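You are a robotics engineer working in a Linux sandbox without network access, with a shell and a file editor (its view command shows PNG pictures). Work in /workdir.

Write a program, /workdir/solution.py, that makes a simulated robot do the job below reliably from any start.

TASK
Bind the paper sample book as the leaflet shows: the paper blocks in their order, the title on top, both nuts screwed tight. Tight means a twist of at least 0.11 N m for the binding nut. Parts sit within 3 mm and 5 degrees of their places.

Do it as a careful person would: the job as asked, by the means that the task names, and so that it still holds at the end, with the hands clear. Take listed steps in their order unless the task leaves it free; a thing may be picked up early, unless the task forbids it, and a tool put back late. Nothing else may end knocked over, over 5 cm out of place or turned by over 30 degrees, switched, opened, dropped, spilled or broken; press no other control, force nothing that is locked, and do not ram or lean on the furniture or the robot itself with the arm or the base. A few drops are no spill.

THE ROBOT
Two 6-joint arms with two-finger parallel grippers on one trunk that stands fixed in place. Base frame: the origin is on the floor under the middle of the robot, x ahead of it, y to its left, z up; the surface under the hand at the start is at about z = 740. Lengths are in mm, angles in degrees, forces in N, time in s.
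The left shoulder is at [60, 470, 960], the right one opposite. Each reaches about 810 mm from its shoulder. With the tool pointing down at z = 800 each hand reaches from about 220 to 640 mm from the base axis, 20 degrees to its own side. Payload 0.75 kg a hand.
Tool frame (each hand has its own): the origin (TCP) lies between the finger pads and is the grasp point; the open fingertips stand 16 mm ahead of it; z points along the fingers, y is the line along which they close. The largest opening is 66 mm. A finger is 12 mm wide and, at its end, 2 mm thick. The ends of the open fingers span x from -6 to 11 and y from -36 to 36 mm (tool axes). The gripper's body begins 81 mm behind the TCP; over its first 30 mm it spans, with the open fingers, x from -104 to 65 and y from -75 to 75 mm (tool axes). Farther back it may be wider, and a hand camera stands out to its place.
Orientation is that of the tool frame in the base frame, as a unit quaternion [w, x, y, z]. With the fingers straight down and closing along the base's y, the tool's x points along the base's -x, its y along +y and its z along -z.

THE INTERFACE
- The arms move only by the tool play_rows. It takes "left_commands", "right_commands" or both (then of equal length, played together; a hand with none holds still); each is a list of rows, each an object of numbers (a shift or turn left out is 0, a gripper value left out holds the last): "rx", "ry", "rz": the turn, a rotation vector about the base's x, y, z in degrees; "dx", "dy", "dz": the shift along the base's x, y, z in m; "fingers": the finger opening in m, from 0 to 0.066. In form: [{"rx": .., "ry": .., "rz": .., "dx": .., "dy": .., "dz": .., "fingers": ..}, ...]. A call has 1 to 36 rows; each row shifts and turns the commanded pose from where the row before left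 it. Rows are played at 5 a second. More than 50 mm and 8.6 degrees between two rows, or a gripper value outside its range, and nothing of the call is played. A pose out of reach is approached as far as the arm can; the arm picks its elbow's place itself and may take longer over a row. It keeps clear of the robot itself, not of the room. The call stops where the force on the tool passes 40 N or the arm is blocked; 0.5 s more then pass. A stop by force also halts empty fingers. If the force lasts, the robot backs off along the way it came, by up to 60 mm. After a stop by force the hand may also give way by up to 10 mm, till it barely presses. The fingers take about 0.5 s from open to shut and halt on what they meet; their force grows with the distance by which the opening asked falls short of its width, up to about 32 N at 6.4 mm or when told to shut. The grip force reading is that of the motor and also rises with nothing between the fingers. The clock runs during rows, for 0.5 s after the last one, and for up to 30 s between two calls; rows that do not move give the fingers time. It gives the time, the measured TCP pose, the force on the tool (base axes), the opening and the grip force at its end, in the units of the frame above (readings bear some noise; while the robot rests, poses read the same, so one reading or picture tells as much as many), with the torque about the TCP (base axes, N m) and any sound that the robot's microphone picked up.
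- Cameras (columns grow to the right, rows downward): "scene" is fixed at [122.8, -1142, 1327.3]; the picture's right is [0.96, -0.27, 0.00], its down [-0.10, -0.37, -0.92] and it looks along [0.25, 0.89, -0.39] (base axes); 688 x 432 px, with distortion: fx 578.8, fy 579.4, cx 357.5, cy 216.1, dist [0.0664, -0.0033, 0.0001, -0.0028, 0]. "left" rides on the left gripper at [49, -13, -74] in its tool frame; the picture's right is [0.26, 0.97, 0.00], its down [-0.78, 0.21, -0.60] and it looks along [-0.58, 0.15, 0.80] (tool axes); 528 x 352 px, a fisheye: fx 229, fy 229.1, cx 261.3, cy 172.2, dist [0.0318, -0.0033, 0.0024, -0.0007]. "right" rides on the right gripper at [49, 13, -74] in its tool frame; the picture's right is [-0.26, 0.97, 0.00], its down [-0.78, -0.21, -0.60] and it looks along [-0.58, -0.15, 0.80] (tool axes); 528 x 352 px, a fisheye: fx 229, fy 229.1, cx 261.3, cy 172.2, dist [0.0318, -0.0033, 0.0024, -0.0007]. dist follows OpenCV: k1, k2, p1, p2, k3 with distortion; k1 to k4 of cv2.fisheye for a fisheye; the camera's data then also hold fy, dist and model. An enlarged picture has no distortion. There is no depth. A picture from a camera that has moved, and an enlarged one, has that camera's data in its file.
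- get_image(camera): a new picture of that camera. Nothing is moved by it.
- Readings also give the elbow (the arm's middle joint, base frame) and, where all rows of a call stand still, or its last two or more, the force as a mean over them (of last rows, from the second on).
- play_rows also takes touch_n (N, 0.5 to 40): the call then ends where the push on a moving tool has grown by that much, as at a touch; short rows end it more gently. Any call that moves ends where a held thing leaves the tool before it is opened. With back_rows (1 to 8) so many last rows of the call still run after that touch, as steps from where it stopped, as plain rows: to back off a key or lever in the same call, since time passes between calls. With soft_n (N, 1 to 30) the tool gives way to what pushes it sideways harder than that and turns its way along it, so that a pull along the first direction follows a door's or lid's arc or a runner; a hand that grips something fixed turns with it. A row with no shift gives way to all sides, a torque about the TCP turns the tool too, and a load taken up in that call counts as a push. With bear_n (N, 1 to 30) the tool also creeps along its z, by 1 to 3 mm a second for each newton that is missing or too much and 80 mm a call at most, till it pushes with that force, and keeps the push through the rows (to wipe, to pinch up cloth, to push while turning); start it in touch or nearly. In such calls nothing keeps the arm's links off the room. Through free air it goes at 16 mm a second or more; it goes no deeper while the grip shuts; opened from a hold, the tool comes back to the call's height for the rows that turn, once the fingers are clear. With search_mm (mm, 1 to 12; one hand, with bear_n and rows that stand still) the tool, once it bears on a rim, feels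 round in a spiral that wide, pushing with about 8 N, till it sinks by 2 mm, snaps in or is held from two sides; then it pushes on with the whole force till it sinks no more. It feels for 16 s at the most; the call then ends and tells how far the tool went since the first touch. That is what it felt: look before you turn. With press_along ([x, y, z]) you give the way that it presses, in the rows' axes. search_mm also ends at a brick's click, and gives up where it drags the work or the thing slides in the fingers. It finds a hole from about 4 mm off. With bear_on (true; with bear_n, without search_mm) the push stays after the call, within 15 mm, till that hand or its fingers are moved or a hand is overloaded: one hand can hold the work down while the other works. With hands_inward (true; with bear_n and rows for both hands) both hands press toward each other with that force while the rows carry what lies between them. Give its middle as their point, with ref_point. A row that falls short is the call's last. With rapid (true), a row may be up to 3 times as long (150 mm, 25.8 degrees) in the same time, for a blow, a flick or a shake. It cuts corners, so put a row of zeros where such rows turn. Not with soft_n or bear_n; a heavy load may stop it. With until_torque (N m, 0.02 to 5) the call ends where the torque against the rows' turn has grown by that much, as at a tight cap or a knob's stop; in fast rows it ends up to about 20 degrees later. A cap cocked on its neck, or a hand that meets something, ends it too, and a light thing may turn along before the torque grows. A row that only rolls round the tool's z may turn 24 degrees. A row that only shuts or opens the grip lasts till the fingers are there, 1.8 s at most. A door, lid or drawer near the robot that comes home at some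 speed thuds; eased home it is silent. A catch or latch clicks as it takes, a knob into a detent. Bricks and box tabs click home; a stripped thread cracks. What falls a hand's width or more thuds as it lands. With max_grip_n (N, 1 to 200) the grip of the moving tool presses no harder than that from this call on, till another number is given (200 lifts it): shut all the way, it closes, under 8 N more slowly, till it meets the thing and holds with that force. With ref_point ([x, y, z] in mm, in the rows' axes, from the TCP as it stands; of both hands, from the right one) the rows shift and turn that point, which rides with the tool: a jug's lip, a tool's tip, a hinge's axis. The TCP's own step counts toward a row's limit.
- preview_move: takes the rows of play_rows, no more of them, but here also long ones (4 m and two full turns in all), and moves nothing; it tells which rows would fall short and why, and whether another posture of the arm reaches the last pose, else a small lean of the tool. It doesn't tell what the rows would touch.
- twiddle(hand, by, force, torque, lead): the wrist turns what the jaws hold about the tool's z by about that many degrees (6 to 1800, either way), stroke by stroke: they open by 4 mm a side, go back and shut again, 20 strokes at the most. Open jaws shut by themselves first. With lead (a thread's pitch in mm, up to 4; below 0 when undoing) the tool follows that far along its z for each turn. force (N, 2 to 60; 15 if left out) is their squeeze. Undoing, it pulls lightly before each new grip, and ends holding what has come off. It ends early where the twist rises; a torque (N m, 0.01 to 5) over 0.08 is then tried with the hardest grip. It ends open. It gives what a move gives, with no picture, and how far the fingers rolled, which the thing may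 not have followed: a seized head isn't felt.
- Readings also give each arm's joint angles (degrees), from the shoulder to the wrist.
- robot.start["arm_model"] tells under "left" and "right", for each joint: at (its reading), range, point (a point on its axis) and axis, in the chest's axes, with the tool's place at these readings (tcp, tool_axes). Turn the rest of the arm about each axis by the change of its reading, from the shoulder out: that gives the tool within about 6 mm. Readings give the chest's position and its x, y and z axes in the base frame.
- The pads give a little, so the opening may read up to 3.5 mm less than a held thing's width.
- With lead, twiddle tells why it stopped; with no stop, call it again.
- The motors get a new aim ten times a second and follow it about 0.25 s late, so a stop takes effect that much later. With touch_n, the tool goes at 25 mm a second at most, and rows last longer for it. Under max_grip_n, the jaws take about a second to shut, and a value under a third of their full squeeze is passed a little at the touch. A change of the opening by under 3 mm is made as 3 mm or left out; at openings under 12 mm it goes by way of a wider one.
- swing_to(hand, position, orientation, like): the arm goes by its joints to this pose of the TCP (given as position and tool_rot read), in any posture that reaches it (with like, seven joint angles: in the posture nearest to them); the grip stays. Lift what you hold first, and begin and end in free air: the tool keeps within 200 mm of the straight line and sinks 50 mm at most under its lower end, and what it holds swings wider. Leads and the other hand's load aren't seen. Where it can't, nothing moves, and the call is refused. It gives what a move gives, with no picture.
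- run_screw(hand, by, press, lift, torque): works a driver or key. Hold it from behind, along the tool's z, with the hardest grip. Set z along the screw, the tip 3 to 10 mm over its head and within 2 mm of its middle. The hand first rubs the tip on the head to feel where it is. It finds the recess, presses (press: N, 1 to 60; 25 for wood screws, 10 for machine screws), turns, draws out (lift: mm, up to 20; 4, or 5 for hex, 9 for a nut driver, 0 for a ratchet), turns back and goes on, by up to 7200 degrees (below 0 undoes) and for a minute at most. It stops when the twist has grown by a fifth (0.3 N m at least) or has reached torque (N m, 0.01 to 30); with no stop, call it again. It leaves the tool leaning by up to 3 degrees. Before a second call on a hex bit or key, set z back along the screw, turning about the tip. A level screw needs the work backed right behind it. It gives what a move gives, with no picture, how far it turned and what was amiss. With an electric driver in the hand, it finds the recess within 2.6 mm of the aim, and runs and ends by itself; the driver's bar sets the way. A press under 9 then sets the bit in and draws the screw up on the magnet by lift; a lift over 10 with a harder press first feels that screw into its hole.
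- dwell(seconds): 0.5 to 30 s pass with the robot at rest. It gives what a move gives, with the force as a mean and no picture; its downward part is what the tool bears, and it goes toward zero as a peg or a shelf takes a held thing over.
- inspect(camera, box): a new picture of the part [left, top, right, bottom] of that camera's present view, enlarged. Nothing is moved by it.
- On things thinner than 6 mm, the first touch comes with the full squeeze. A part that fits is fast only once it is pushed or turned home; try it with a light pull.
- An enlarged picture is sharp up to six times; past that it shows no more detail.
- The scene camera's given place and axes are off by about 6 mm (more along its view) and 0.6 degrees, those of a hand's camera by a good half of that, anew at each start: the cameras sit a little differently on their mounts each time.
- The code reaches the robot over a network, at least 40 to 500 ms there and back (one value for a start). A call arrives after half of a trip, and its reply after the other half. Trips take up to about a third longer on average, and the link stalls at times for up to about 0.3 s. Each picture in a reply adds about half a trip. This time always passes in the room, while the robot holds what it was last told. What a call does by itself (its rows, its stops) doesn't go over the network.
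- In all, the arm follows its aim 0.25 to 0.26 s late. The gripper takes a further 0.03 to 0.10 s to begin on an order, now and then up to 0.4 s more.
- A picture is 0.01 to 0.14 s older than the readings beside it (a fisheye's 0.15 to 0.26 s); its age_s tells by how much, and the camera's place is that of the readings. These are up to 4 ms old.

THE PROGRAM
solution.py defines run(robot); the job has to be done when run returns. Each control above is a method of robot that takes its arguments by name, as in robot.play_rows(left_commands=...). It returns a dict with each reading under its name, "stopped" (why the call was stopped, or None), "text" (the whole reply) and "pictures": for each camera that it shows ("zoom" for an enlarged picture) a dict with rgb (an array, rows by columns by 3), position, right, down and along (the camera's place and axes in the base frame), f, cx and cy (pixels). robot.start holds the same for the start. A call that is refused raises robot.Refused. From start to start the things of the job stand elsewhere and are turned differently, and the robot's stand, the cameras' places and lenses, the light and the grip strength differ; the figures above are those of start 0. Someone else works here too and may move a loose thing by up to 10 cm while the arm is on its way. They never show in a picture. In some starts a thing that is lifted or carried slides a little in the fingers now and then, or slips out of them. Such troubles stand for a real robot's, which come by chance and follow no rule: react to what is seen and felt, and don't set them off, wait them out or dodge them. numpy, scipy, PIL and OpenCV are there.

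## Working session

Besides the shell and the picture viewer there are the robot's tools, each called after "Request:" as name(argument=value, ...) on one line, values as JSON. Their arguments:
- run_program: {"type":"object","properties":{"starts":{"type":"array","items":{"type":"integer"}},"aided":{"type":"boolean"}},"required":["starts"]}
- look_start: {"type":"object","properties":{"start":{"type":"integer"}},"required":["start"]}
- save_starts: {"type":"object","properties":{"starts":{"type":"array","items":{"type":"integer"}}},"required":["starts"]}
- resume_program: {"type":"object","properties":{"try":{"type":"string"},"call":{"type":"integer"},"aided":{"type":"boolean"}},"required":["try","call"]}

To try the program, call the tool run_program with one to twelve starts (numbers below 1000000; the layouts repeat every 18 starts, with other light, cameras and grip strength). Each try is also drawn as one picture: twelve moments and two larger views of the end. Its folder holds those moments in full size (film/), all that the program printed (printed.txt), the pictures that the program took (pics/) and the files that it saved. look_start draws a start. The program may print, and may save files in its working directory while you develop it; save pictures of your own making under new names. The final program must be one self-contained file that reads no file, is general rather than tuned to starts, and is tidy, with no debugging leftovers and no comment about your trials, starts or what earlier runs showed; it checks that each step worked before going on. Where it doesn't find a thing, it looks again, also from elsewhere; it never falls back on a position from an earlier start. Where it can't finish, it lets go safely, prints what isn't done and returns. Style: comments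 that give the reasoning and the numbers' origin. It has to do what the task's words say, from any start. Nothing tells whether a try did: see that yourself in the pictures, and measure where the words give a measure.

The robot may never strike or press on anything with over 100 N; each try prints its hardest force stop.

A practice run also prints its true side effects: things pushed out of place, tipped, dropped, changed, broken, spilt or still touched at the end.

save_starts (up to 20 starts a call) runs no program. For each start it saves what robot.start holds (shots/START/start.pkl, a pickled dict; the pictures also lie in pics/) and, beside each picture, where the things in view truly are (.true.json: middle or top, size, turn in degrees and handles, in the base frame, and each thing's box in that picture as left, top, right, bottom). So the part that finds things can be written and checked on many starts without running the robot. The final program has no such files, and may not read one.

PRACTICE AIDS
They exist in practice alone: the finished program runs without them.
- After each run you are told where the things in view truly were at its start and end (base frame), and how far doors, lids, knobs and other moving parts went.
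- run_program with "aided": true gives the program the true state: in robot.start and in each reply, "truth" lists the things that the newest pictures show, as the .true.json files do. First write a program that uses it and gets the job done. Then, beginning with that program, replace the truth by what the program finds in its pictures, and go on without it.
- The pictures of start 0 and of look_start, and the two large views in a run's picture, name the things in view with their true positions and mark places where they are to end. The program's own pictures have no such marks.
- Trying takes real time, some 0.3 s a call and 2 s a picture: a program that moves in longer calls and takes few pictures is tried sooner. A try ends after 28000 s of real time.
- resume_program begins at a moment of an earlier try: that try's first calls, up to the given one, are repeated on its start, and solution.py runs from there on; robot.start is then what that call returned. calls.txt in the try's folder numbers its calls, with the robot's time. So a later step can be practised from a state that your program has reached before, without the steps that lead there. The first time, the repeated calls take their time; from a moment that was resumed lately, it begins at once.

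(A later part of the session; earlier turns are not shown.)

```bash
cd /workdir && cat src/a_geom.py src/b_view.py src/c_arm.py
```

```text
from contextlib import suppress
from functools import cached_property, partial
from itertools import product

import cv2
import numpy as np
from scipy import ndimage
from scipy.optimize import least_squares
from scipy.spatial.transform import Rotation


class Trouble(Exception):
    """A step that cannot be done; its text says which."""


class Slipped(Trouble):
    """The thing in the hand has left it."""


# ---------------------------------------------------------------- poses
# A pose is a 4x4 matrix. Lengths are in mm and angles in degrees throughout.

def pose(axes=np.eye(3), origin=(0, 0, 0)):
    T = np.eye(4)
    T[:3, :3], T[:3, 3] = axes, origin
    return T


def shift(x=0., y=0., z=0.):
    return pose(origin=(x, y, z))


def turn(x=0., y=0., z=0.):
    return pose(cv2.Rodrigues(np.radians([x, y, z]))[0])


def inv(T):
    return pose(T[:3, :3].T, -T[:3, :3].T @ T[:3, 3])


def carry(T, points):
    return np.asarray(points, float) @ T[:3, :3].T + T[:3, 3]


def from_vector(v):
    return pose(turn(*v[3:])[:3, :3], v[:3])


def to_vector(T):
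    return np.r_[T[:3, 3], Rotation.from_matrix(T[:3, :3]).as_rotvec(degrees=True)]


def difference(goal, T):
    """Shift and turn, in the base axes, that take T to the goal."""
    return to_vector(pose(goal[:3, :3] @ T[:3, :3].T, goal[:3, 3] - T[:3, 3]))


def lying(x, y, z, yaw):
    return shift(x, y, z) @ turn(z=yaw)


def yaw_of(T):
    return np.degrees(np.arctan2(T[1, 0], T[0, 0]))


def tilt_of(T):
    return np.degrees(np.arccos(min(1., abs(T[2, 2]))))


def wrap(angle):
    return (angle + 180) % 360 - 180


DOWN = turn(x=180)      # fingers straight down, the tool's x along the x of the frame before it


# ---------------------------------------------------------------- pictures

# Colours as log(red / green) and log(blue / green), which shading leaves alone: means over many
# pictures, some 0.3 apart where a camera's cast is about 0.07. Brass comes out as yellow.
COLOURS = {'purple': (.38, .31), 'blue': (-.28, .28), 'green': (-.44, -.45), 'white': (.04, -.04),
           'pink': (.5, .14), 'yellow': (.12, -.93), 'wood': (.25, -.38), 'table': (-.08, -.2),
           'shaded table': (-.11, -.07), 'room': (-.14, .13)}
COLOUR = {name: index + 1 for index, name in enumerate(COLOURS)}        # 0 stands for unseen

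class View:
    """A picture from a hand camera, with that camera's pose as well as it is known."""

    def __init__(self, picture, camera, mount, opening):
        self.rgb = picture['rgb']
        self.size = np.array(self.rgb.shape[1::-1])
        self.focal = np.array([picture['f'], picture.get('fy', picture['f'])])
        self.centre = np.array([picture['cx'], picture['cy']])
        self.fisheye = picture['dist'] if picture.get('model') == 'fisheye' else None
        self.camera = camera
        rgb = self.rgb.astype(np.float32)
        # The lens blurs in linear light, so edges are placed in that; they are picked out in
        # logarithms with most of the brightness taken off, where shadows hardly show.
        self.light = (rgb / 255) ** 2.2
        log = np.log(rgb + 8)
        self.tone = log - .8 * log.mean(2, keepdims=True)
        self.clear = np.zeros(self.rgb.shape[:2], np.uint8)
        self.clear[3:-3, 3:-3] = 1
        if self.fisheye is not None:        # its picture is a disc, of about 1.15 f
            rows, columns = np.indices(self.clear.shape)
            self.clear[np.hypot(columns - self.centre[0], rows - self.centre[1]) > 1.1 * self.focal[0]] = 0
        for side in (-1, 1):
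            self.hide(camera @ inv(mount), FINGER_HULL * (1, side, 1) + (0, side * opening / 2, 0))

    @property
    def eye(self):
        return self.camera[:3, 3]

    def hide(self, T, corners):
        """Leaves out what lies behind the convex body with these corners."""
        between = np.linspace(0, 1, 9)[:, None, None, None]
        points = carry(T, corners[:, None] * between + corners * (1 - between)).reshape(-1, 3)
        pixels = self.pixels(points[carry(inv(self.camera), points)[:, 2] > 5])
        cv2.fillConvexPoly(self.clear, cv2.convexHull(pixels.round().astype(np.int32)), 0)

    def pixels(self, points):
        p = carry(inv(self.camera), points)
        if self.fisheye is None:
            return p[..., :2] / np.maximum(p[..., 2:], 1) * self.focal + self.centre
        radius = np.hypot(p[..., 0], p[..., 1]) + 1e-9
        angle = np.arctan2(radius, p[..., 2])
        bent = np.minimum(angle, 1.5)
        bent = bent * (1 + sum(k * bent ** (2 * i + 2) for i, k in enumerate(self.fisheye)))
        return p[..., :2] * (bent / radius)[..., None] * self.focal + self.centre

    def sample(self, image, pixels, how=cv2.INTER_LINEAR):
        pixels = np.clip(pixels, -9, 9999).astype(np.float32)
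        return cv2.remap(image, pixels[..., 0], pixels[..., 1], how)

    def shows(self, points):
        return self.sample(self.clear, self.pixels(points)[None])[0] > 0

    @cached_property
    def colours(self):
        smooth = cv2.GaussianBlur(self.tone, (0, 0), 1)
        ratios = smooth[..., None, [0, 2]] - smooth[..., None, 1:2]
        nearest = ((ratios - np.float32(list(COLOURS.values()))) ** 2).sum(3).argmin(2)
        return (nearest + 1).astype(np.uint8) * self.clear

    def plan(self, z):
        """Where the plane at height z shows, for a grid of millimetres (columns x, rows y), and the
        base x and y of the grid's first point."""
        span = int(min(380, 1.5 * (self.eye[2] - z)))
        corner = self.eye[:2].round() - span
        x, y = np.meshgrid(corner[0] + np.arange(2 * span), corner[1] + np.arange(2 * span))
        return self.pixels(np.dstack([x, y, np.full_like(x, z)])), corner


# An outline is an array with a row for each point on an edge: the point, the edge's direction, and
# how far above it a second edge runs that may show instead (the top of a side seen at a slant).

def line(a, b, count, rise=0):
    a, b = np.array(a, float), np.array(b, float)
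    along = (np.arange(count)[:, None] + .5) / count
    return np.hstack([a + along * (b - a), np.tile([*(b - a) / np.linalg.norm(b - a), rise], (count, 1))])


def circle(centre, radius, count):
    angle = np.arange(count) * 2 * np.pi / count
    cos, sin, zero = np.cos(angle), np.sin(angle), np.zeros(count)
    return np.c_[centre + radius * np.c_[cos, sin, zero], -sin, cos, zero, zero]


def project(view, T, outline):
    """Where the outline's points show, and the directions along and across it there."""
    pixels = view.pixels(carry(T, outline[:, :3]))
    along = view.pixels(carry(T, outline[:, :3] + .1 * outline[:, 3:6])) - pixels
    along /= np.linalg.norm(along, axis=1, keepdims=True) + 1e-12
    return pixels, along, along[:, ::-1] * (-1, 1)


def find_edges(view, T, outline, reach):
    """For each point of the outline, the edge within about `reach` pixels across it: its place,
    the direction across, and how many pixels off it is (infinite if there is none)."""
    pixels, along, across = project(view, T, outline)
    steps = np.arange(-reach - 3, reach + 3.1, .5)
    path = pixels[:, None] + steps[:, None] * across[:, None]
    fine = reach <= 3
    profile = np.mean([view.sample(view.light if fine else view.tone, path + side * along[:, None])
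                       for side in (-1.5, 0, 1.5)], 0)
    slope = 2 * np.linalg.norm(ndimage.gaussian_filter1d(profile, 1.5, axis=1, order=1), axis=2)
    if fine:
        slope /= 4 * profile.mean((1, 2))[:, None] + .01       # as a contrast, like the other
    peak = np.zeros_like(slope, bool)
    peak[:, 3:-3] = (slope[:, 3:-3] >= slope[:, 2:-4]) & (slope[:, 3:-3] > slope[:, 4:-2])
    best = np.clip(np.argmax(slope * peak * np.exp(-.5 * (steps / reach) ** 2), 1), 1, len(steps) - 2)
    rows = np.arange(len(best))
    before, at, after = (slope[rows, best + k] for k in (-1, 0, 1))
    offset = steps[best] + .25 * (before - after) / np.minimum(before - 2 * at + after, -1e-9)
    found = peak[rows, best] & (at > .02) & view.shows(carry(T, outline[:, :3]))      # grain alone gives about 0.01
    return pixels + offset[:, None] * across, across, np.where(found, abs(offset), np.inf)


class Fit:
    """The pose at which an outline best matches the edges in some views.

    `outline(eye)` gives it as seen from that place in its own frame. `spread` tells how far the
    pose may be from the guess, along and about the guess's own axes; `slack` how many mm the
    outline may lie off in the picture. `share` is the part of its visible points that met an edge.
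    """

    def __init__(self, view, guess, outline, spread, slack):
        scale = view.focal[0] / np.linalg.norm(carry(guess, outline(carry(inv(guess), view.eye))[:, :3].mean(0)) - view.eye)
        reaches = np.geomspace(max(4., slack * scale), 3.5, 4).tolist() + [3, 2]
        state, prior = np.zeros(6), 1 / np.array(spread, float) ** 2
        for reach in reaches:
            T = guess @ from_vector(state)
            edges = outline(carry(inv(T), view.eye))
            places, across, off = find_edges(view, T, edges, reach)
            if reach <= 3 and edges[:, 6].any():
                upper = edges.copy()
                upper[:, 2] += edges[:, 6]
                other = find_edges(view, T, upper, reach)
                nearer = other[2] < off
                for ours, theirs in zip((edges, places, across, off), (upper, *other)):
                    ours[nearer] = theirs[nearer]
            found = np.isfinite(off)
            points, places, across = edges[found, :3], places[found], across[found]

            def misses(s):
                return ((view.pixels(carry(guess @ from_vector(s), points)) - places) * across).sum(1)
            for step in range(4):
                miss = misses(state)
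                slopes = np.array([misses(state + .01 * e) - miss for e in np.eye(6)]).T / .01
                # Neighbouring points err alike, so each counts as if it were good to reach / 2.
                weight = (2 / reach) ** 2 / (1 + (5 * miss / reach) ** 2) ** min(step + 1, 2)
                normal = slopes.T @ (slopes * weight[:, None]) + np.diag(prior)
                state = state - np.linalg.solve(normal, slopes.T @ (weight * miss) + prior * state)
        self.pose, self.covariance, self.view = guess @ from_vector(state), np.linalg.inv(normal), view
        self.outline, self.scale = edges, scale
        self.visible = view.shows(carry(self.pose, edges[:, :3]))
        near = max(1.2, .55 * scale)        # edges are bevelled
        self.matched = find_edges(view, self.pose, edges, 3.5)[2] < near      # by colour, past a shadow
        self.matched[found] |= abs(misses(state)) < near
        self.share = self.matched.sum() / max(1, self.visible.sum())

    @cached_property
    def clarity(self):
        """From 0 to 1: how much the two sides of the outline differ. Unlike the share, it is not
        fooled by the grain of a dark close-up."""
        pixels, along, across = project(self.view, self.pose, self.outline)
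        step = max(1.5, .5 * self.scale) * across
        around = np.array([a * along + b * across for a, b in product((-1, 0, 1), repeat=2)]) * max(.8, .18 * self.scale)
        one, other = (np.log(self.view.sample(self.view.rgb, pixels + side + around).mean(0) + 12) for side in (-step, step))
        return (np.minimum(np.linalg.norm(one - other, axis=1) / .35, 1) * self.visible).sum() / max(1, self.visible.sum())


# ---------------------------------------------------------------- the arms

JOINTS = [0, 1, 3, 4, 5, 6]     # of the seven listed, the third does not move
REACH = 600.                    # shoulder to wrist; 606 would be the arm stretched straight
LEAST_REACH = 245.              # at about 205 the hand meets the arm's base
HAND_LENGTH = 200.              # wrist to TCP
OPEN = 66.
TIP_Z = 16.                     # the fingertips' edge in the tool frame ...
PAD_X = 3.7                     # ... and its middle: it runs from x = -1.3 to 8.7
# One finger with a margin round it, y counted outward from its inner face.
FINGER_HULL = np.array([(-2, -.7, 17), (10, -.7, 17), (-2, 3, 17), (10, 3, 17),
                        (-32, 7.5, -66), (22, 7.5, -66), (-32, 62, -66), (22, 62, -66)], float)


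def finger_outline(opening):
    """The tip edge and the straight back edge of both fingers (triangulated from pictures)."""
    y = opening / 2 - .1
    one = np.vstack([line((.7, y, TIP_Z), (5.7, y, TIP_Z), 12), line((-2, y + .2, 14), (-9.22, y + 2.24, -6), 20)])
    return np.vstack([one, one * (1, -1, 1, 1, -1, 1, 1)])


def given_camera(picture):
    axes = np.array([picture['right'], picture['down'], picture['along']]).T
    return pose(Rotation.from_matrix(axes).as_matrix(), picture['position'])


class Arm:
    """One arm with its camera. Its poses are true ones: the readings with the calibration applied."""

    def __init__(self, robot, side):
        self.robot, self.side, self.sign = robot, side, 1 if side == 'left' else -1
        model, chest = robot.start['arm_model'][side], np.array(robot.start['chest position'])
        self.zero = np.array(model['at'])[JOINTS]
        self.pivots = np.array(model['point'])[JOINTS] + chest
        self.axes = np.array(model['axis'])[JOINTS]
        self.axes /= np.linalg.norm(self.axes, axis=1, keepdims=True)
        self.limits = np.array(model['range'])[JOINTS]
        self.flange = pose(Rotation.from_matrix(np.array(model['tool_axes']).T).as_matrix(), model['tcp'] + chest)
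        self.shoulder = self.pivots[1]
        self.offset, self.flex = np.zeros(6), np.zeros(6)      # what the motors' readings leave out
        self.lag_change = np.zeros((2, 6))
        self.command, self.anchored = None, False              # joint angles of the commanded pose
        self.other = None                                      # the other arm
        self.load, self.held = None, None                      # the thing in the hand, and its pose there
        self.read(robot.start)
        self.lens = robot.start['pictures'][side]
        self.given_mount = inv(self.chain(self.q)[0]) @ given_camera(self.lens)
        self.mount, self.mount_covariance = self.given_mount, None

    # -- geometry

    def chain(self, q):
        """The tool's pose for these joint angles, and its shift and turn per degree of each."""
        T, axes, pivots = np.eye(4), [], []
        for axis, pivot, angle in zip(self.axes, self.pivots, q - self.zero):
            axes.append(T[:3, :3] @ axis)
            pivots.append(T[:3, :3] @ pivot + T[:3, 3])
            joint = turn(*axis * angle)
            joint[:3, 3] = pivot - joint[:3, :3] @ pivot
            T = T @ joint
        T = T @ self.flange
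        return T, np.vstack([np.radians(np.cross(axes, T[:3, 3] - pivots)).T, np.transpose(axes)])

    def lever(self, q):
        """The lever of the hand's weight about each joint, as a part of its usual length."""
        T, slopes = self.chain(q)
        sink = np.degrees(slopes[2]) + np.cross(slopes[3:].T, -HAND_LENGTH / 2 * T[:3, 2])[:, 2]
        return -sink / (400, 400, 250, 50, 50, 400)

    def tool(self, q=None):
        q = self.q if q is None else q
        return self.chain(q + self.offset + self.flex * self.lever(q))[0]

    def solve(self, T, q):
        for _ in range(40):
            now, slopes = self.chain(q)
            step = np.linalg.lstsq(slopes, difference(T, now), rcond=None)[0]
            q = q + step * min(1, 15 / (abs(step).max() + 1e-9))
            if abs(step).max() < 1e-3:
                break
        return q

    def stretch(self, T):
        return np.linalg.norm(T[:3, 3] - HAND_LENGTH * T[:3, 2] - self.shoulder)

    def joints_for(self, T, near=None, margin=3):
        """The readings at which the tool is truly at T (elbow up); None if it cannot get there."""
        if not 170 < self.stretch(T) <= REACH + 2:
            return None
        if near is None:
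            x, y = T[:2, 3] - self.shoulder[:2]
            swing = -self.sign * np.degrees(np.arctan2(y, x))
            near = np.array([swing, 20, 85, 0, 75, wrap(swing + self.sign * (yaw_of(T) - 180))])
        q = self.solve(T, near)
        q = q - self.offset - self.flex * self.lever(q)
        q[5] = wrap(q[5])
        return q if ((q > self.limits[:, 0] + margin) & (q < self.limits[:, 1] - margin)).all() else None

    def can_reach(self, *poses):
        """Whether it gets to these poses with something to spare, for the joints and for its own base."""
        return all(self.stretch(T) > LEAST_REACH and self.joints_for(T, margin=9) is not None for T in poses)

    # -- readings

    def read(self, reply):
        self.reply = reply
        self.opening = reply[self.side + '_grip_width']
        # The angles come rounded to 0.1 degrees, a millimetre at the tool; the pose refines them.
        q = np.array(reply[self.side + '_joint angles'])[JOINTS]
        w, x, y, z = reply[self.side + '_tool_rot']
        T, slopes = self.chain(q)
        miss = difference(pose(Rotation.from_quat([x, y, z, w]).as_matrix(), reply[self.side + '_position']), T)
        weight = np.array([.5, .5, .5, 1, 1, 1])
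        self.q = q + np.linalg.lstsq(np.vstack([slopes * weight[:, None], np.eye(6)]),
                                     np.r_[miss * weight, np.zeros(6)], rcond=None)[0]
        return reply

    def preview(self):
        """A stand-in for the picture that the camera would take now, to tell where things would show."""
        return View(self.lens, self.tool() @ self.mount, self.mount, self.opening)

    def look(self, points=None, margin=12, at_load=False):
        """A new picture: the whole view, or an enlargement round these points."""
        if points is None:
            picture = self.robot.get_image(camera=self.side)['pictures'][self.side]
        else:
            whole = self.preview()
            pixels = np.clip(whole.pixels(points), 0, whole.size)
            low, high = np.maximum(pixels.min(0) - margin, 0), np.minimum(pixels.max(0) + margin, whole.size)
            picture = self.robot.inspect(camera=self.side, box=[int(v) for v in (*low, *high)])['pictures']['zoom']
        self.q = self.solve(given_camera(picture) @ inv(self.given_mount), self.q)      # the arm creeps
        view = View(picture, self.tool() @ self.mount, self.mount, self.opening)
        view.q, view.picture = self.q, picture
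        if self.load and not at_load:
            view.hide(self.tool() @ self.held, self.load.corners() * 1.04)
        return view

    def calibrate_mount(self):
        """Finds where the camera truly sits (up to 7 mm from its given place) from the open fingers."""
        view = self.look(carry(self.tool(), finger_outline(OPEN)[:, :3]), 30)
        view.clear[:] = 1
        outline = finger_outline(self.opening)
        fit = max((Fit(view, self.tool() @ shift(*start), lambda eye: outline, (9, 9, 9, .3, .3, .3), 3)
                   for start in product((-4, 0, 4), repeat=3)), key=lambda fit: fit.share)
        if fit.share > .9:
            self.mount, self.mount_covariance = inv(fit.pose) @ view.camera, fit.covariance
        return fit.share > .9

    def calibrate(self, sightings):
        """Fits the joints' offsets so that the parts lie level, at their heights, and at the same
        place in every view. Each sighting is a part and its Fit."""
        def weight(covariance, shift_error, turn_error):
            floor = np.diag(np.repeat([shift_error, turn_error], 3) ** 2)
            return np.linalg.cholesky(np.linalg.inv(covariance + floor)).T
        weights = [weight(fit.covariance, .4, .2) for part, fit in sightings]      # the joints' play
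        parts, mount = {part: fit.pose for part, fit in sightings}, self.mount
        prior = np.diag(1 / np.r_[.01, [2.5] * 5, [.5] * 6, [1] * 6, [50, 50, 1, 10] * len(parts)])
        prior[12:18, 12:18] = weight(self.mount_covariance, .1, .01)

        def misses(values):
            self.offset, self.flex, self.mount = values[:6], values[6:12], inv(from_vector(values[12:18])) @ mount
            for (part, T), (x, y, z, yaw) in zip(parts.items(), values[18:].reshape(-1, 4)):
                part.pose = lying(T[0, 3] + x, T[1, 3] + y, part.floor + z, yaw_of(T) + yaw)
            return np.concatenate([prior @ values] + [
                w @ to_vector(inv(part.pose) @ self.tool(fit.view.q) @ self.mount @ inv(fit.view.camera) @ fit.pose)
                for (part, fit), w in zip(sightings, weights)])
        values = np.zeros(len(prior))
        for scale in (10, 2):       # a part that someone moved between two views must not count
            values = least_squares(misses, values, loss='cauchy', f_scale=scale, max_nfev=15).x
        return misses(values)[len(prior):].reshape(-1, 6)

    # -- moving

    def lag(self):
        """How far each joint stays off its command after moving up (first row) or down (second).
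        Friction and sag, measured on moves both ways; the shoulder's grows with the arm's stretch."""
        sag = 1.5 * self.lever(self.q)[1]
        return np.array([[-.13, .3, 0, -.2, -.22, -.2], [.1, sag, .95, .2, .2, .17]]) + self.lag_change

    def anchor(self):
        """Sets the command outright. It is not known at first, nor after a call that was cut short."""
        command = self.q - self.lag().mean(0)
        T = self.chain(command)[0]
        x, y, z, w = Rotation.from_matrix(T[:3, :3]).as_quat()
        self.read(self.robot.swing_to(hand=self.side, position=T[:3, 3].tolist(), orientation=[w, x, y, z],
                                      like=self.reply[self.side + '_joint angles']))
        self.command, self.anchored = command, True

    def play(self, commands, opening=None):
        """Plays commands given as joint angles, after setting the fingers if an opening is given.
        Returns why the call was cut short, or None."""
        path = [self.command]
        for q in commands:      # a row may take 50 mm and 8.6 degrees, or 24 if it only rolls
            step, change = difference(self.chain(q)[0], self.chain(path[-1])[0]), q - path[-1]
            size = max(np.linalg.norm(step[:3]) / 40, np.linalg.norm(step[3:]) / 7) if change[:5].any() else abs(change[5]) / 23
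            path += list(np.linspace(path[-1], q, int(size) + 2)[1:])
        poses = [self.chain(q)[0] for q in path]
        steps = [difference(b, a) / (1000, 1000, 1000, 1, 1, 1) for a, b in zip(poses, poses[1:])]
        rows = [] if opening is None else [{'fingers': opening / 1000}]
        rows += [dict(zip(('dx', 'dy', 'dz', 'rx', 'ry', 'rz'), step.tolist())) for step in steps] + [{'dz': 0.}]
        self.command = path[-1]
        for first in range(0, len(rows), 36):
            reply = self.read(self.robot.play_rows(**{self.side + '_commands': rows[first:first + 36]}))
            stopped = reply['stopped'] or ('out of reach' if 'out of reach' in reply['text'] else None)
            if stopped:     # that sets the commands of both arms to where they were then
                for arm in (self, self.other):
                    arm.read(reply)
                    arm.command, arm.anchored = arm.q, False
                break
        self.check_load()
        return stopped

    def check_load(self):
        if self.load and self.opening < self.grasp - min(6, self.grasp / 2):
            thing, self.load = self.load, None
            thing.pose = self.tool() @ self.held
            raise Slipped(f'the {thing.name} has slipped out of the {self.side} hand')

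    def move(self, goal, stride=30.):
        """Goes straight to the goal, some `stride` mm a row, each joint commanded ahead by its lag."""
        end = self.joints_for(goal)
        if end is None:
            raise Trouble(f'the {self.side} arm cannot reach {goal[:3, 3].round()}')
        begin, here = self.q, self.tool()[:3, 3]
        travel = end - begin
        roll = abs(travel[5] - travel[0]) + abs(travel[3:5]).max() / 2 + abs(travel[[1, 2, 4]].sum())
        count = int(np.ceil(1.3 * max(np.linalg.norm(goal[:3, 3] - here) / stride, roll / 5, .5)))
        shares = np.linspace(0, 1, count + 1)
        shares -= .3 * np.sin(2 * np.pi * shares) / (2 * np.pi)       # eases in and out
        path = [begin]
        for share in shares[1:-1]:
            q = begin + share * travel
            between = self.joints_for(pose(self.tool(q)[:3, :3], here + share * (goal[:3, 3] - here)), q)
            path.append(q if between is None else between)
        path.append(end)
        up, down = self.lag()
        ways = np.clip(np.diff(path, axis=0) / np.diff(shares)[:, None] / .15, -1, 1)
        stopped = self.play([q - (up + down) / 2 - way * (up - down) / 2 for q, way in zip(path[1:], ways)])
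        if not stopped:     # friction differs from robot to robot, and sag from pose to pose
            moved = np.array([travel > .5, travel < -.5]) & (abs(self.q - end) < 1.5)
            self.lag_change = .9 * self.lag_change + .5 * moved * (self.q - end)
        return stopped

    def relax(self):
        """Commands each joint to the middle of its play, where it neither moves nor pushes."""
        self.play([self.q - self.lag().mean(0)])

    def roll(self, angle, opening=None):
        """Turns the last joint alone to this angle, as fast as a row may."""
        return self.play([np.r_[self.command[:5], angle]], opening)

    def fingers(self, opening):
        self.play([], opening)

    def close_on(self, thing, width):
        """Shuts the fingers; tells whether they hold something of that width (the pads give a little)."""
        self.fingers(0)
        if width - 3.6 < self.opening < width + 2:
            self.load, self.held, self.grasp = thing, inv(self.tool()) @ thing.pose, self.opening
        return self.load is not None

    def let_go(self, opening=OPEN):
        self.load = None
        self.fingers(opening)

    def lower(self, gate, held, tolerance, depth):
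        """Lowers the frame `held`, which rides with the tool, through the gate and straight on by
        `depth`, or till it meets something. Returns how far below the gate it has got.

        Every move shakes the joints by some tenths of a degree, but one that is commanded to the
        middle of its play mostly stays put. So the wrist alone takes aim, and once that is within
        the tolerance the shoulder alone goes down.
        """
        up, down = self.lag()
        command = self.q - (up + down) / 2
        command[1] = self.q[1] - up[1] - .3 * (down[1] - up[1])
        bias = -(up + down)[3:] / 2
        sways = [(0, 3.5), (0, -3.5), (3.5, 0), (-3.5, 0)] * 2
        self.trace = []
        for _ in range(70):
            tool, slopes = self.tool(), self.chain(self.q + self.offset)[1]
            now = tool @ held
            slopes[:3] += np.radians(np.cross(slopes[3:].T, now[:3, 3] - tool[:3, 3])).T
            slopes, height = slopes[np.ix_([0, 1, 2, 5], [1, 3, 4, 5])], now[2, 3] - gate[2, 3]
            push = (command[1] - self.q[1] + up[1]) * -slopes[2, 0]               # in mm, of about 1.2 N each
            # A hole may catch on the shoulder below a post's thread; swaying under a light push frees it.
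            caught = push > 3 and 8 < -height < depth - 3 and len(sways) > 0
            miss = difference(gate @ shift(*sways.pop(0)) if caught else gate, now)[[0, 1, 2, 5]]
            if caught:
                stride, miss[2] = 5 - push, 0
            elif height < -4:
                stride = np.clip(depth + height + .7, 1.5, 4)
                miss[2] = -stride
            else:
                stride = min(max(2.5, height - 6), max(1.5, depth + height + .7))
                miss[2] = -height if height > 0 else -stride / 2       # the height at which the aim counts
            step = np.linalg.solve(slopes, miss)
            aside = np.linalg.norm((slopes[:, 1:] @ step[1:]) * (1, 1, 0, .7))     # a degree is 0.7 mm at the holes
            self.trace.append((height, aside, push, caught))
            blocked = push > (8 if height < -4 else 5) and not caught
            if height < -depth or blocked or (abs(height) < .7 and aside > 2.5 * tolerance):
                break
            bias += .25 * np.clip(step[1:], -.4, .4) * (height > 0)
            slack = .15 if height > -4 else .22         # the wrist's own friction
            command[3:] = self.q[3:] + step[1:] + bias + np.clip(.6 * step[1:], -slack, slack)
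            if aside < tolerance or not .7 < height < 8:
                command[1] += stride / -slopes[2, 0]
            if self.play([command.copy()]):
                break
        return -height
```

```bash
cd /workdir && cat src/d_parts.py src/e_bench.py
```

```text
# ---------------------------------------------------------------- the parts
# A flat part's frame: origin in the middle of its underside, x along it, y toward its holes.
# Sizes are as measured in enlarged pictures.

TABLE, BOARD = 740., 748.
RISER = 756.            # the flat parts start on ribs of the boards, this high
HOLES = np.array([(40., 18.), (-40., 18.)])     # the right arm's and the left arm's
HOLE_RADIUS, POST_RADIUS, POST_TOP = 3.4, 2.9, 56.2


class Part:
    """A cover or a block of paper, and where it was last seen."""

    def __init__(self, name, colour, length, width, thickness, floor=RISER):
        self.name, self.colour, self.floor = name, colour, floor
        self.half, self.thickness, self.top = np.array([length, width]) / 2, thickness, thickness
        self.titled = name == 'front cover'     # its white label tells it from the back cover
        self.pose, self.seen_by = None, None
        self.on_book = False                    # if so, it may lie on any colour

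    def corners(self):
        return np.array([(x * self.half[0], y * self.half[1], z) for x, y, z in product((-1, 1), (-1, 1), (0, self.top))])

    def border(self, eye):
        """Where its colour ends: at the lower edge of a side that faces the eye, else at the upper."""
        edges = []
        for axis, sign in product((0, 1), (-1, 1)):
            rise = self.thickness if eye[axis] * sign > self.half[axis] else 0
            a, b = np.r_[self.half - 2, self.top - rise], np.r_[2 - self.half, self.top - rise]
            a[axis] = b[axis] = sign * self.half[axis]
            edges.append(line(a, b, 36 if axis else 18, rise))
        return np.vstack(edges)

    def outline(self, eye):
        return np.vstack([self.border(eye)] + [circle((*hole, self.top), HOLE_RADIUS, 20) for hole in HOLES])

    def matches(self, blob):
        """Whether a patch of its colour may be this part, or some of it."""
        if self.colour == 'white' and blob.contrast < 1.15:     # the table, too, is grey in some lights
            return False
        if self.colour == 'purple' and (blob.white > .1) != self.titled:
            return False
        return blob.area > (4000 if blob.whole else 900) and blob.length < 190 and blob.width < 125

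    def mask(self, view):
        return view.colours == COLOUR[self.colour]

    def spot(self, view):
        """The patches that may be this part, the likeliest first."""
        pixels, corner = view.plan(self.floor + self.top)
        mask, colours, brightness = (view.sample(image, pixels, cv2.INTER_NEAREST) for image in
                                     (self.mask(view).astype(np.uint8), view.colours, view.rgb[..., 1]))
        mask = cv2.morphologyEx(mask, cv2.MORPH_OPEN, np.ones((4, 4)))
        blobs = [Blob(contour, colours, brightness, corner)
                 for contour in cv2.findContours(mask, cv2.RETR_EXTERNAL, cv2.CHAIN_APPROX_SIMPLE)[0]
                 if cv2.contourArea(contour) > 60]
        blobs = [blob for blob in blobs if (self.on_book or blob.grounded > .55) and self.matches(blob)]
        return sorted(blobs, key=lambda blob: -blob.area * (self.on_book + blob.grounded))

    def measure(self, view, blob, level):
        """The Fit of the part to its patch, or None. `level`: how many degrees it may lean, or seem to."""
        top = np.r_[blob.centre, self.floor + self.top]
        places = [top]
        if blob.whole:      # the patch's length tells its distance, should it not lie where it did
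            places.append(view.eye + (top - view.eye) * 2 * self.half[0] / blob.length)
        for roll, (x, y, z) in product((0, -16, 16) if level > 8 else (0,), places):
            fits = [Fit(view, lying(x, y, z - self.top, blob.yaw + flip) @ turn(x=roll), self.outline,
                        (8, 8, 8, level, level, 5), 5) for flip in (0, 180)]
            best = max(fits, key=lambda fit: fit.matched.sum())
            if best.share > .85 and best.visible.mean() > .6:
                return best


def flank_points(eye, centre, radius):
    """Where the lines of sight graze an upright cylinder."""
    away = np.array(eye[:2]) - centre
    bearing, spread = np.arctan2(away[1], away[0]), np.arccos(min(1, radius / np.linalg.norm(away)))
    return [centre + radius * np.array([np.cos(a), np.sin(a)]) for a in (bearing - spread, bearing + spread)]


def post_outline(eye, hole, foot):
    """A post from height `foot` up: its flanks as far as the chamfer, and the flat disc at its tip."""
    flanks = [line((*p, foot + 2), (*p, POST_TOP - 2), 14) for p in flank_points(eye, hole, POST_RADIUS)]
    return np.vstack(flanks + [circle((*hole, POST_TOP), 2, 16)])


class Book(Part):
    """The back cover with its posts, known by the topmost of the layers threaded on them."""

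    def __init__(self):
        super().__init__('book', 'purple', 127, 60, 3, TABLE)
        self.layers = 0
        self.nuts = [None, None]        # for each post, how high the middle of its nut is

    def add(self, part):
        self.layers += 1
        self.top += part.thickness
        self.colour, self.titled, self.half, self.thickness = part.colour, part.titled, part.half, part.thickness

    def corners(self):
        return np.vstack([super().corners(), np.c_[HOLES, [POST_TOP] * 2]])

    def tips(self, eye, foot=POST_TOP - 13):
        """The posts from that height up, or the nuts on them."""
        return np.vstack([post_outline(eye, hole, max(foot, self.top)) if nut is None
                          else Nut.outline(eye - (*hole, nut)) + (*hole, nut, 0, 0, 0, 0)
                          for hole, nut in zip(HOLES, self.nuts)])

    def outline(self, eye):
        return np.vstack([self.border(eye), self.tips(eye, 0)])


class Nut(Part):
    """A knurled nut, alike at both ends. Its frame: origin in its middle, z along the bore."""

    # Radius and height of its rims, from the mouth of the bore round to the other face.
    RIMS = np.array([(4.1, 5), (9.05, 5), (9.8, 4.2), (9.8, -4.2), (9.05, -5), (4.1, -5)])

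    def __init__(self):
        super().__init__('nut', 'yellow', 20, 20, 5, BOARD)

    def corners(self):
        return np.vstack([circle((0, 0, z), 10.5, 8)[:, :3] for z in (-5, 5)])

    @classmethod
    def outline(cls, eye):
        """The face toward the eye, and the silhouette: where a band that shows meets one that doesn't."""
        rims = cls.RIMS * (1, np.sign(eye[2]))
        rings = [circle((0, 0, z), radius, 36) for radius, z in rims]
        shows = [((eye - ring[:, :3]) * np.c_[ring[:, :2] / a[0] * (a[1] - b[1]), np.full(36, b[0] - a[0])]).sum(1) > 0
                 for ring, a, b in zip(rings, rims, rims[1:])]
        edges = [rings[k][shows[k - 1] != shows[k]] for k in range(1, 5)]
        if abs(eye[2]) > .25 * np.linalg.norm(eye):
            edges[:1] = rings[:2]
        if np.linalg.norm(eye[:2]) > .3 * np.linalg.norm(eye):
            flanks = flank_points(eye, (0, 0), 9.8)
            edges += [line((*p, -4), (*p, 4), 5) for p in flanks]
        return np.vstack(edges)

    def mask(self, view):
        """Brass, and the glare where it mirrors a lamp."""
        glare = (view.rgb[..., :2].min(2) > 240) & (view.clear > 0)
        return ndimage.binary_fill_holes(super().mask(view) | glare)

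    def matches(self, blob):
        return 120 < blob.area < 750 and blob.length < 36

    def measure(self, view, blob, level=None):
        """It may lie flat, lean on a board's edge or stand on its rim: the clearest match counts."""
        middle = np.r_[blob.centre, self.floor + self.top]
        sight = (view.eye - middle) / (view.eye - middle)[2]
        # Its side mirrors the ground, so the patch may be just its face, on a post too.
        guesses = [(shift(*middle + lift * sight - (0, 0, min(lift, 5))), 2) for lift in (0, 5, 10)]
        if level is None:
            guesses += [(lying(*middle, yaw) @ turn(y=tilt), 15)
                        for tilt, yaw in (*product((40,), range(0, 360, 45)), *product((85,), range(0, 180, 20)))]
        fits = [Fit(view, guess, self.outline, (5, 5, 5, lean, lean, .1), 3) for guess, lean in guesses]
        best = max(fits, key=lambda fit: fit.share + fit.clarity)
        if best.share < .88 or best.clarity < .88 or best.visible.mean() < .6:      # true matches give over 0.94
            return None
        if tilt_of(best.pose) < 18:        # nothing here props it up so little
            best.pose = shift(*best.pose[:3, 3])
        elif best.pose[2, 2] < 0:
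            best.pose = best.pose @ DOWN
        return best


class Blob:
    """A patch of one colour in a plan: its enclosing rectangle and what lies in and round it."""

    def __init__(self, contour, plan, brightness, corner):
        centre, sides, angle = cv2.minAreaRect(contour)
        self.centre, self.length, self.width = corner + centre, max(sides), min(sides)
        self.yaw = angle if sides[0] >= sides[1] else angle + 90
        x, y, w, h = cv2.boundingRect(contour)
        near, bright = (np.pad(image, 14)[y:y + h + 28, x:x + w + 28] for image in (plan, brightness))
        outside = np.ones_like(near)
        cv2.fillConvexPoly(outside, cv2.convexHull(contour) - (x - 14, y - 14), 0)
        distance = cv2.distanceTransform(outside, cv2.DIST_L2, 3)
        self.area = int((outside == 0).sum())
        self.white = (near[outside == 0] == COLOUR['white']).mean()
        self.whole = (near[distance < 3] == 0).mean() < .01
        around = (distance > 4) & (distance < 14) & (near > 0)
        # Real things lie on wood or table; the leaflet's drawings are surrounded by white.
        ground = [COLOUR[c] for c in ('wood', 'table', 'shaded table')]
        self.grounded = np.isin(near[around], ground).sum() / max(1, around.sum())
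        self.contrast = bright[outside == 0].mean() * around.sum() / max(1, bright[around].sum())


# ---------------------------------------------------------------- finding things

TRAVEL = 835.       # fingertips this high clear the posts, with a part in the hand too
SURVEY = 275.       # a camera this high over a thing keeps the hand clear of the leaflet
STATIONS = [(400, 300), (530, 300), (400, 60), (280, 300), (620, 330), (530, 60), (280, 60), (450, 500)]


class Bench:
    """Both arms and what they know of the table."""

    def __init__(self, robot):
        self.robot = robot
        self.arms = [Arm(robot, side) for side in ('left', 'right')]
        self.arms[0].other, self.arms[1].other = self.arms[::-1]
        self.busy = None
        self.book = Book()
        # In the order of the leaflet's steps.
        self.layers = [Part(colour + ' block', colour, 124.8, 57.8, 8)
                       for colour in ('blue', 'green', 'yellow', 'pink', 'white')]
        self.layers.append(Part('front cover', 'purple', 127, 60, 3))
        self.surveys = []
        for arm in self.arms:
            self.note(arm, arm.preview())

    def note(self, arm, view):
        view.q = arm.q
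        self.surveys.append((arm, view))
        return view

    def nearest_arm(self, point):
        return min(self.arms, key=lambda arm: np.linalg.norm(arm.shoulder[:2] - point[:2]))

    def park(self, arm):
        self.travel(arm, lying(280, 400 * arm.sign, 950, 180) @ DOWN)

    def go(self, arm, goal, height=TRAVEL):
        """Takes this arm to the goal, once the other one is out of its way."""
        if self.busy not in (None, arm):
            self.park(self.busy)
        self.busy = arm
        return self.travel(arm, goal, height)

    def travel(self, arm, goal, height=TRAVEL):
        """Up, across and down: the fingertips cross at this height at least."""
        here = arm.tool()
        stops = [goal]
        if np.linalg.norm(goal[:2, 3] - here[:2, 3]) > 10 or abs(difference(goal, here)[3:]).max() > 10:
            rises = [height - carry(T, (0, 0, TIP_Z))[2] for T in (here, goal)]
            stops = [self.leaned(arm, shift(z=rise) @ T) for T, rise in zip((here, goal), rises) if rise > 3] + stops
        for stop in stops:
            stopped = arm.move(stop)
            if stopped:
                return stopped
            if not arm.anchored and carry(stop, (0, 0, TIP_Z))[2] > height - 5:
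                arm.anchor()

    @staticmethod
    def leaned(arm, T, pivot=None, most=45):
        """The pose, leaned toward the shoulder about the pivot as far as it takes to reach it."""
        pivot = T[:3, 3] if pivot is None else pivot
        x, y = (pivot - arm.shoulder)[:2] / np.linalg.norm((pivot - arm.shoulder)[:2])
        for angle in range(0, most + 1, 1):
            goal = shift(*pivot) @ turn(y * angle, -x * angle) @ shift(*-pivot) @ T
            if arm.stretch(goal) < REACH - 3:
                break
        return goal

    def overlook(self, arm, point, distance, yaw=None, slant=.18):
        """The pose from which the camera sees the point from that far, in the part of the picture
        that the fingers leave free: `slant` is the tangent of its angle with the tool's z."""
        if yaw is None:
            yaw = np.degrees(np.arctan2(*(arm.shoulder - point)[1::-1]))
        aim = arm.mount[:3, 3] + distance * np.array([-slant, 0, 1])
        return self.leaned(arm, lying(*point, yaw) @ DOWN @ shift(*-aim), np.array(point, float))

    def survey(self, arm, x, y):
        goal = self.overlook(arm, np.array([x, y, RISER]), SURVEY)
        if arm.can_reach(goal):
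            self.go(arm, goal)
            return self.note(arm, arm.look())

    def search(self, thing, recognise, since=0):
        """Looks over the table till `recognise(view)` gives a result; it also gives the places that
        deserve a closer look. Pictures from number `since` on are tried first."""
        views, leads, followed = [view for arm, view in self.surveys[since:]], [], []
        if thing.pose is not None:
            leads.append(thing.pose[:2, 3])
        stations = [np.array([x, y * arm.sign]) for arm in sorted(self.arms, key=lambda a: a is not self.busy)
                    for x, y in STATIONS]
        while views or leads or stations:
            if views:
                result, places = recognise(views.pop())
                if result is not None:
                    return result
                leads += [p for p in places if p[0] > 150 and np.linalg.norm(p - self.nearest_arm(p).shoulder[:2]) < 780]
                continue
            place = leads.pop(0) if leads else stations.pop(0)
            if all(np.linalg.norm(place - done) > 30 for done in followed):
                followed.append(place)
                view = self.survey(self.nearest_arm(place), *place)
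                views += [view] if view else []
        raise Trouble(f'the {thing.name} is nowhere to be seen')

    def find(self, part, since=0, level=4):
        def recognise(view):
            blobs = part.spot(view)[:2]
            fits = [part.measure(view, blob, level) for blob in blobs]
            fits = [fit for fit in fits if fit and fit.share > .88 and fit.visible.mean() > .8]
            return fits[0].pose if fits else None, [blob.centre for blob in blobs]
        part.pose = self.search(part, recognise, since)

    def sight(self, arm, part, level=None, margin=15):
        """Measures the part in an enlarged picture from where the hand is. None if it isn't there."""
        view = arm.look(carry(part.pose, part.corners() * (*1 + margin / part.half, 1)))
        for blob in part.spot(view)[:2]:
            fit = part.measure(view, blob, level)
            if fit:
                part.pose, part.seen_by = fit.pose, arm
                return fit

    def calibrate(self, arm):
        """The readings are degrees off the true angles; the parts near this arm serve as its target."""
        parts = sorted(self.layers, key=lambda part: np.linalg.norm(part.pose[:3, 3] - arm.shoulder))[:3]
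        parts.sort(key=lambda part: part.pose[0, 3])
        # Three rolls of the hand, and the same parts from places well apart.
        visits = [(parts[0], 190, 180), (parts[2], 190, 180), (parts[2], 245, -90), (parts[0], 245, -90), (parts[1], 245, 90)]
        sightings = []
        for target, distance, yaw in visits:
            self.go(arm, self.overlook(arm, target.pose[:3, 3], distance, yaw * arm.sign))
            if arm.mount_covariance is None:
                arm.calibrate_mount()
            for part in parts:
                if part is target or arm.preview().shows(carry(part.pose, part.corners() * (.8, .8, 1))).mean() > .7:
                    fit = self.sight(arm, part, 5)
                    sightings += [(part, fit)] if fit else []
        if len(sightings) < 5 or arm.mount_covariance is None:
            raise Trouble(f'the {arm.side} camera cannot be calibrated')
        misses = arm.calibrate(sightings)
        for owner, view in self.surveys:
            view.camera = owner.tool(view.q) @ owner.mount
        return misses
```

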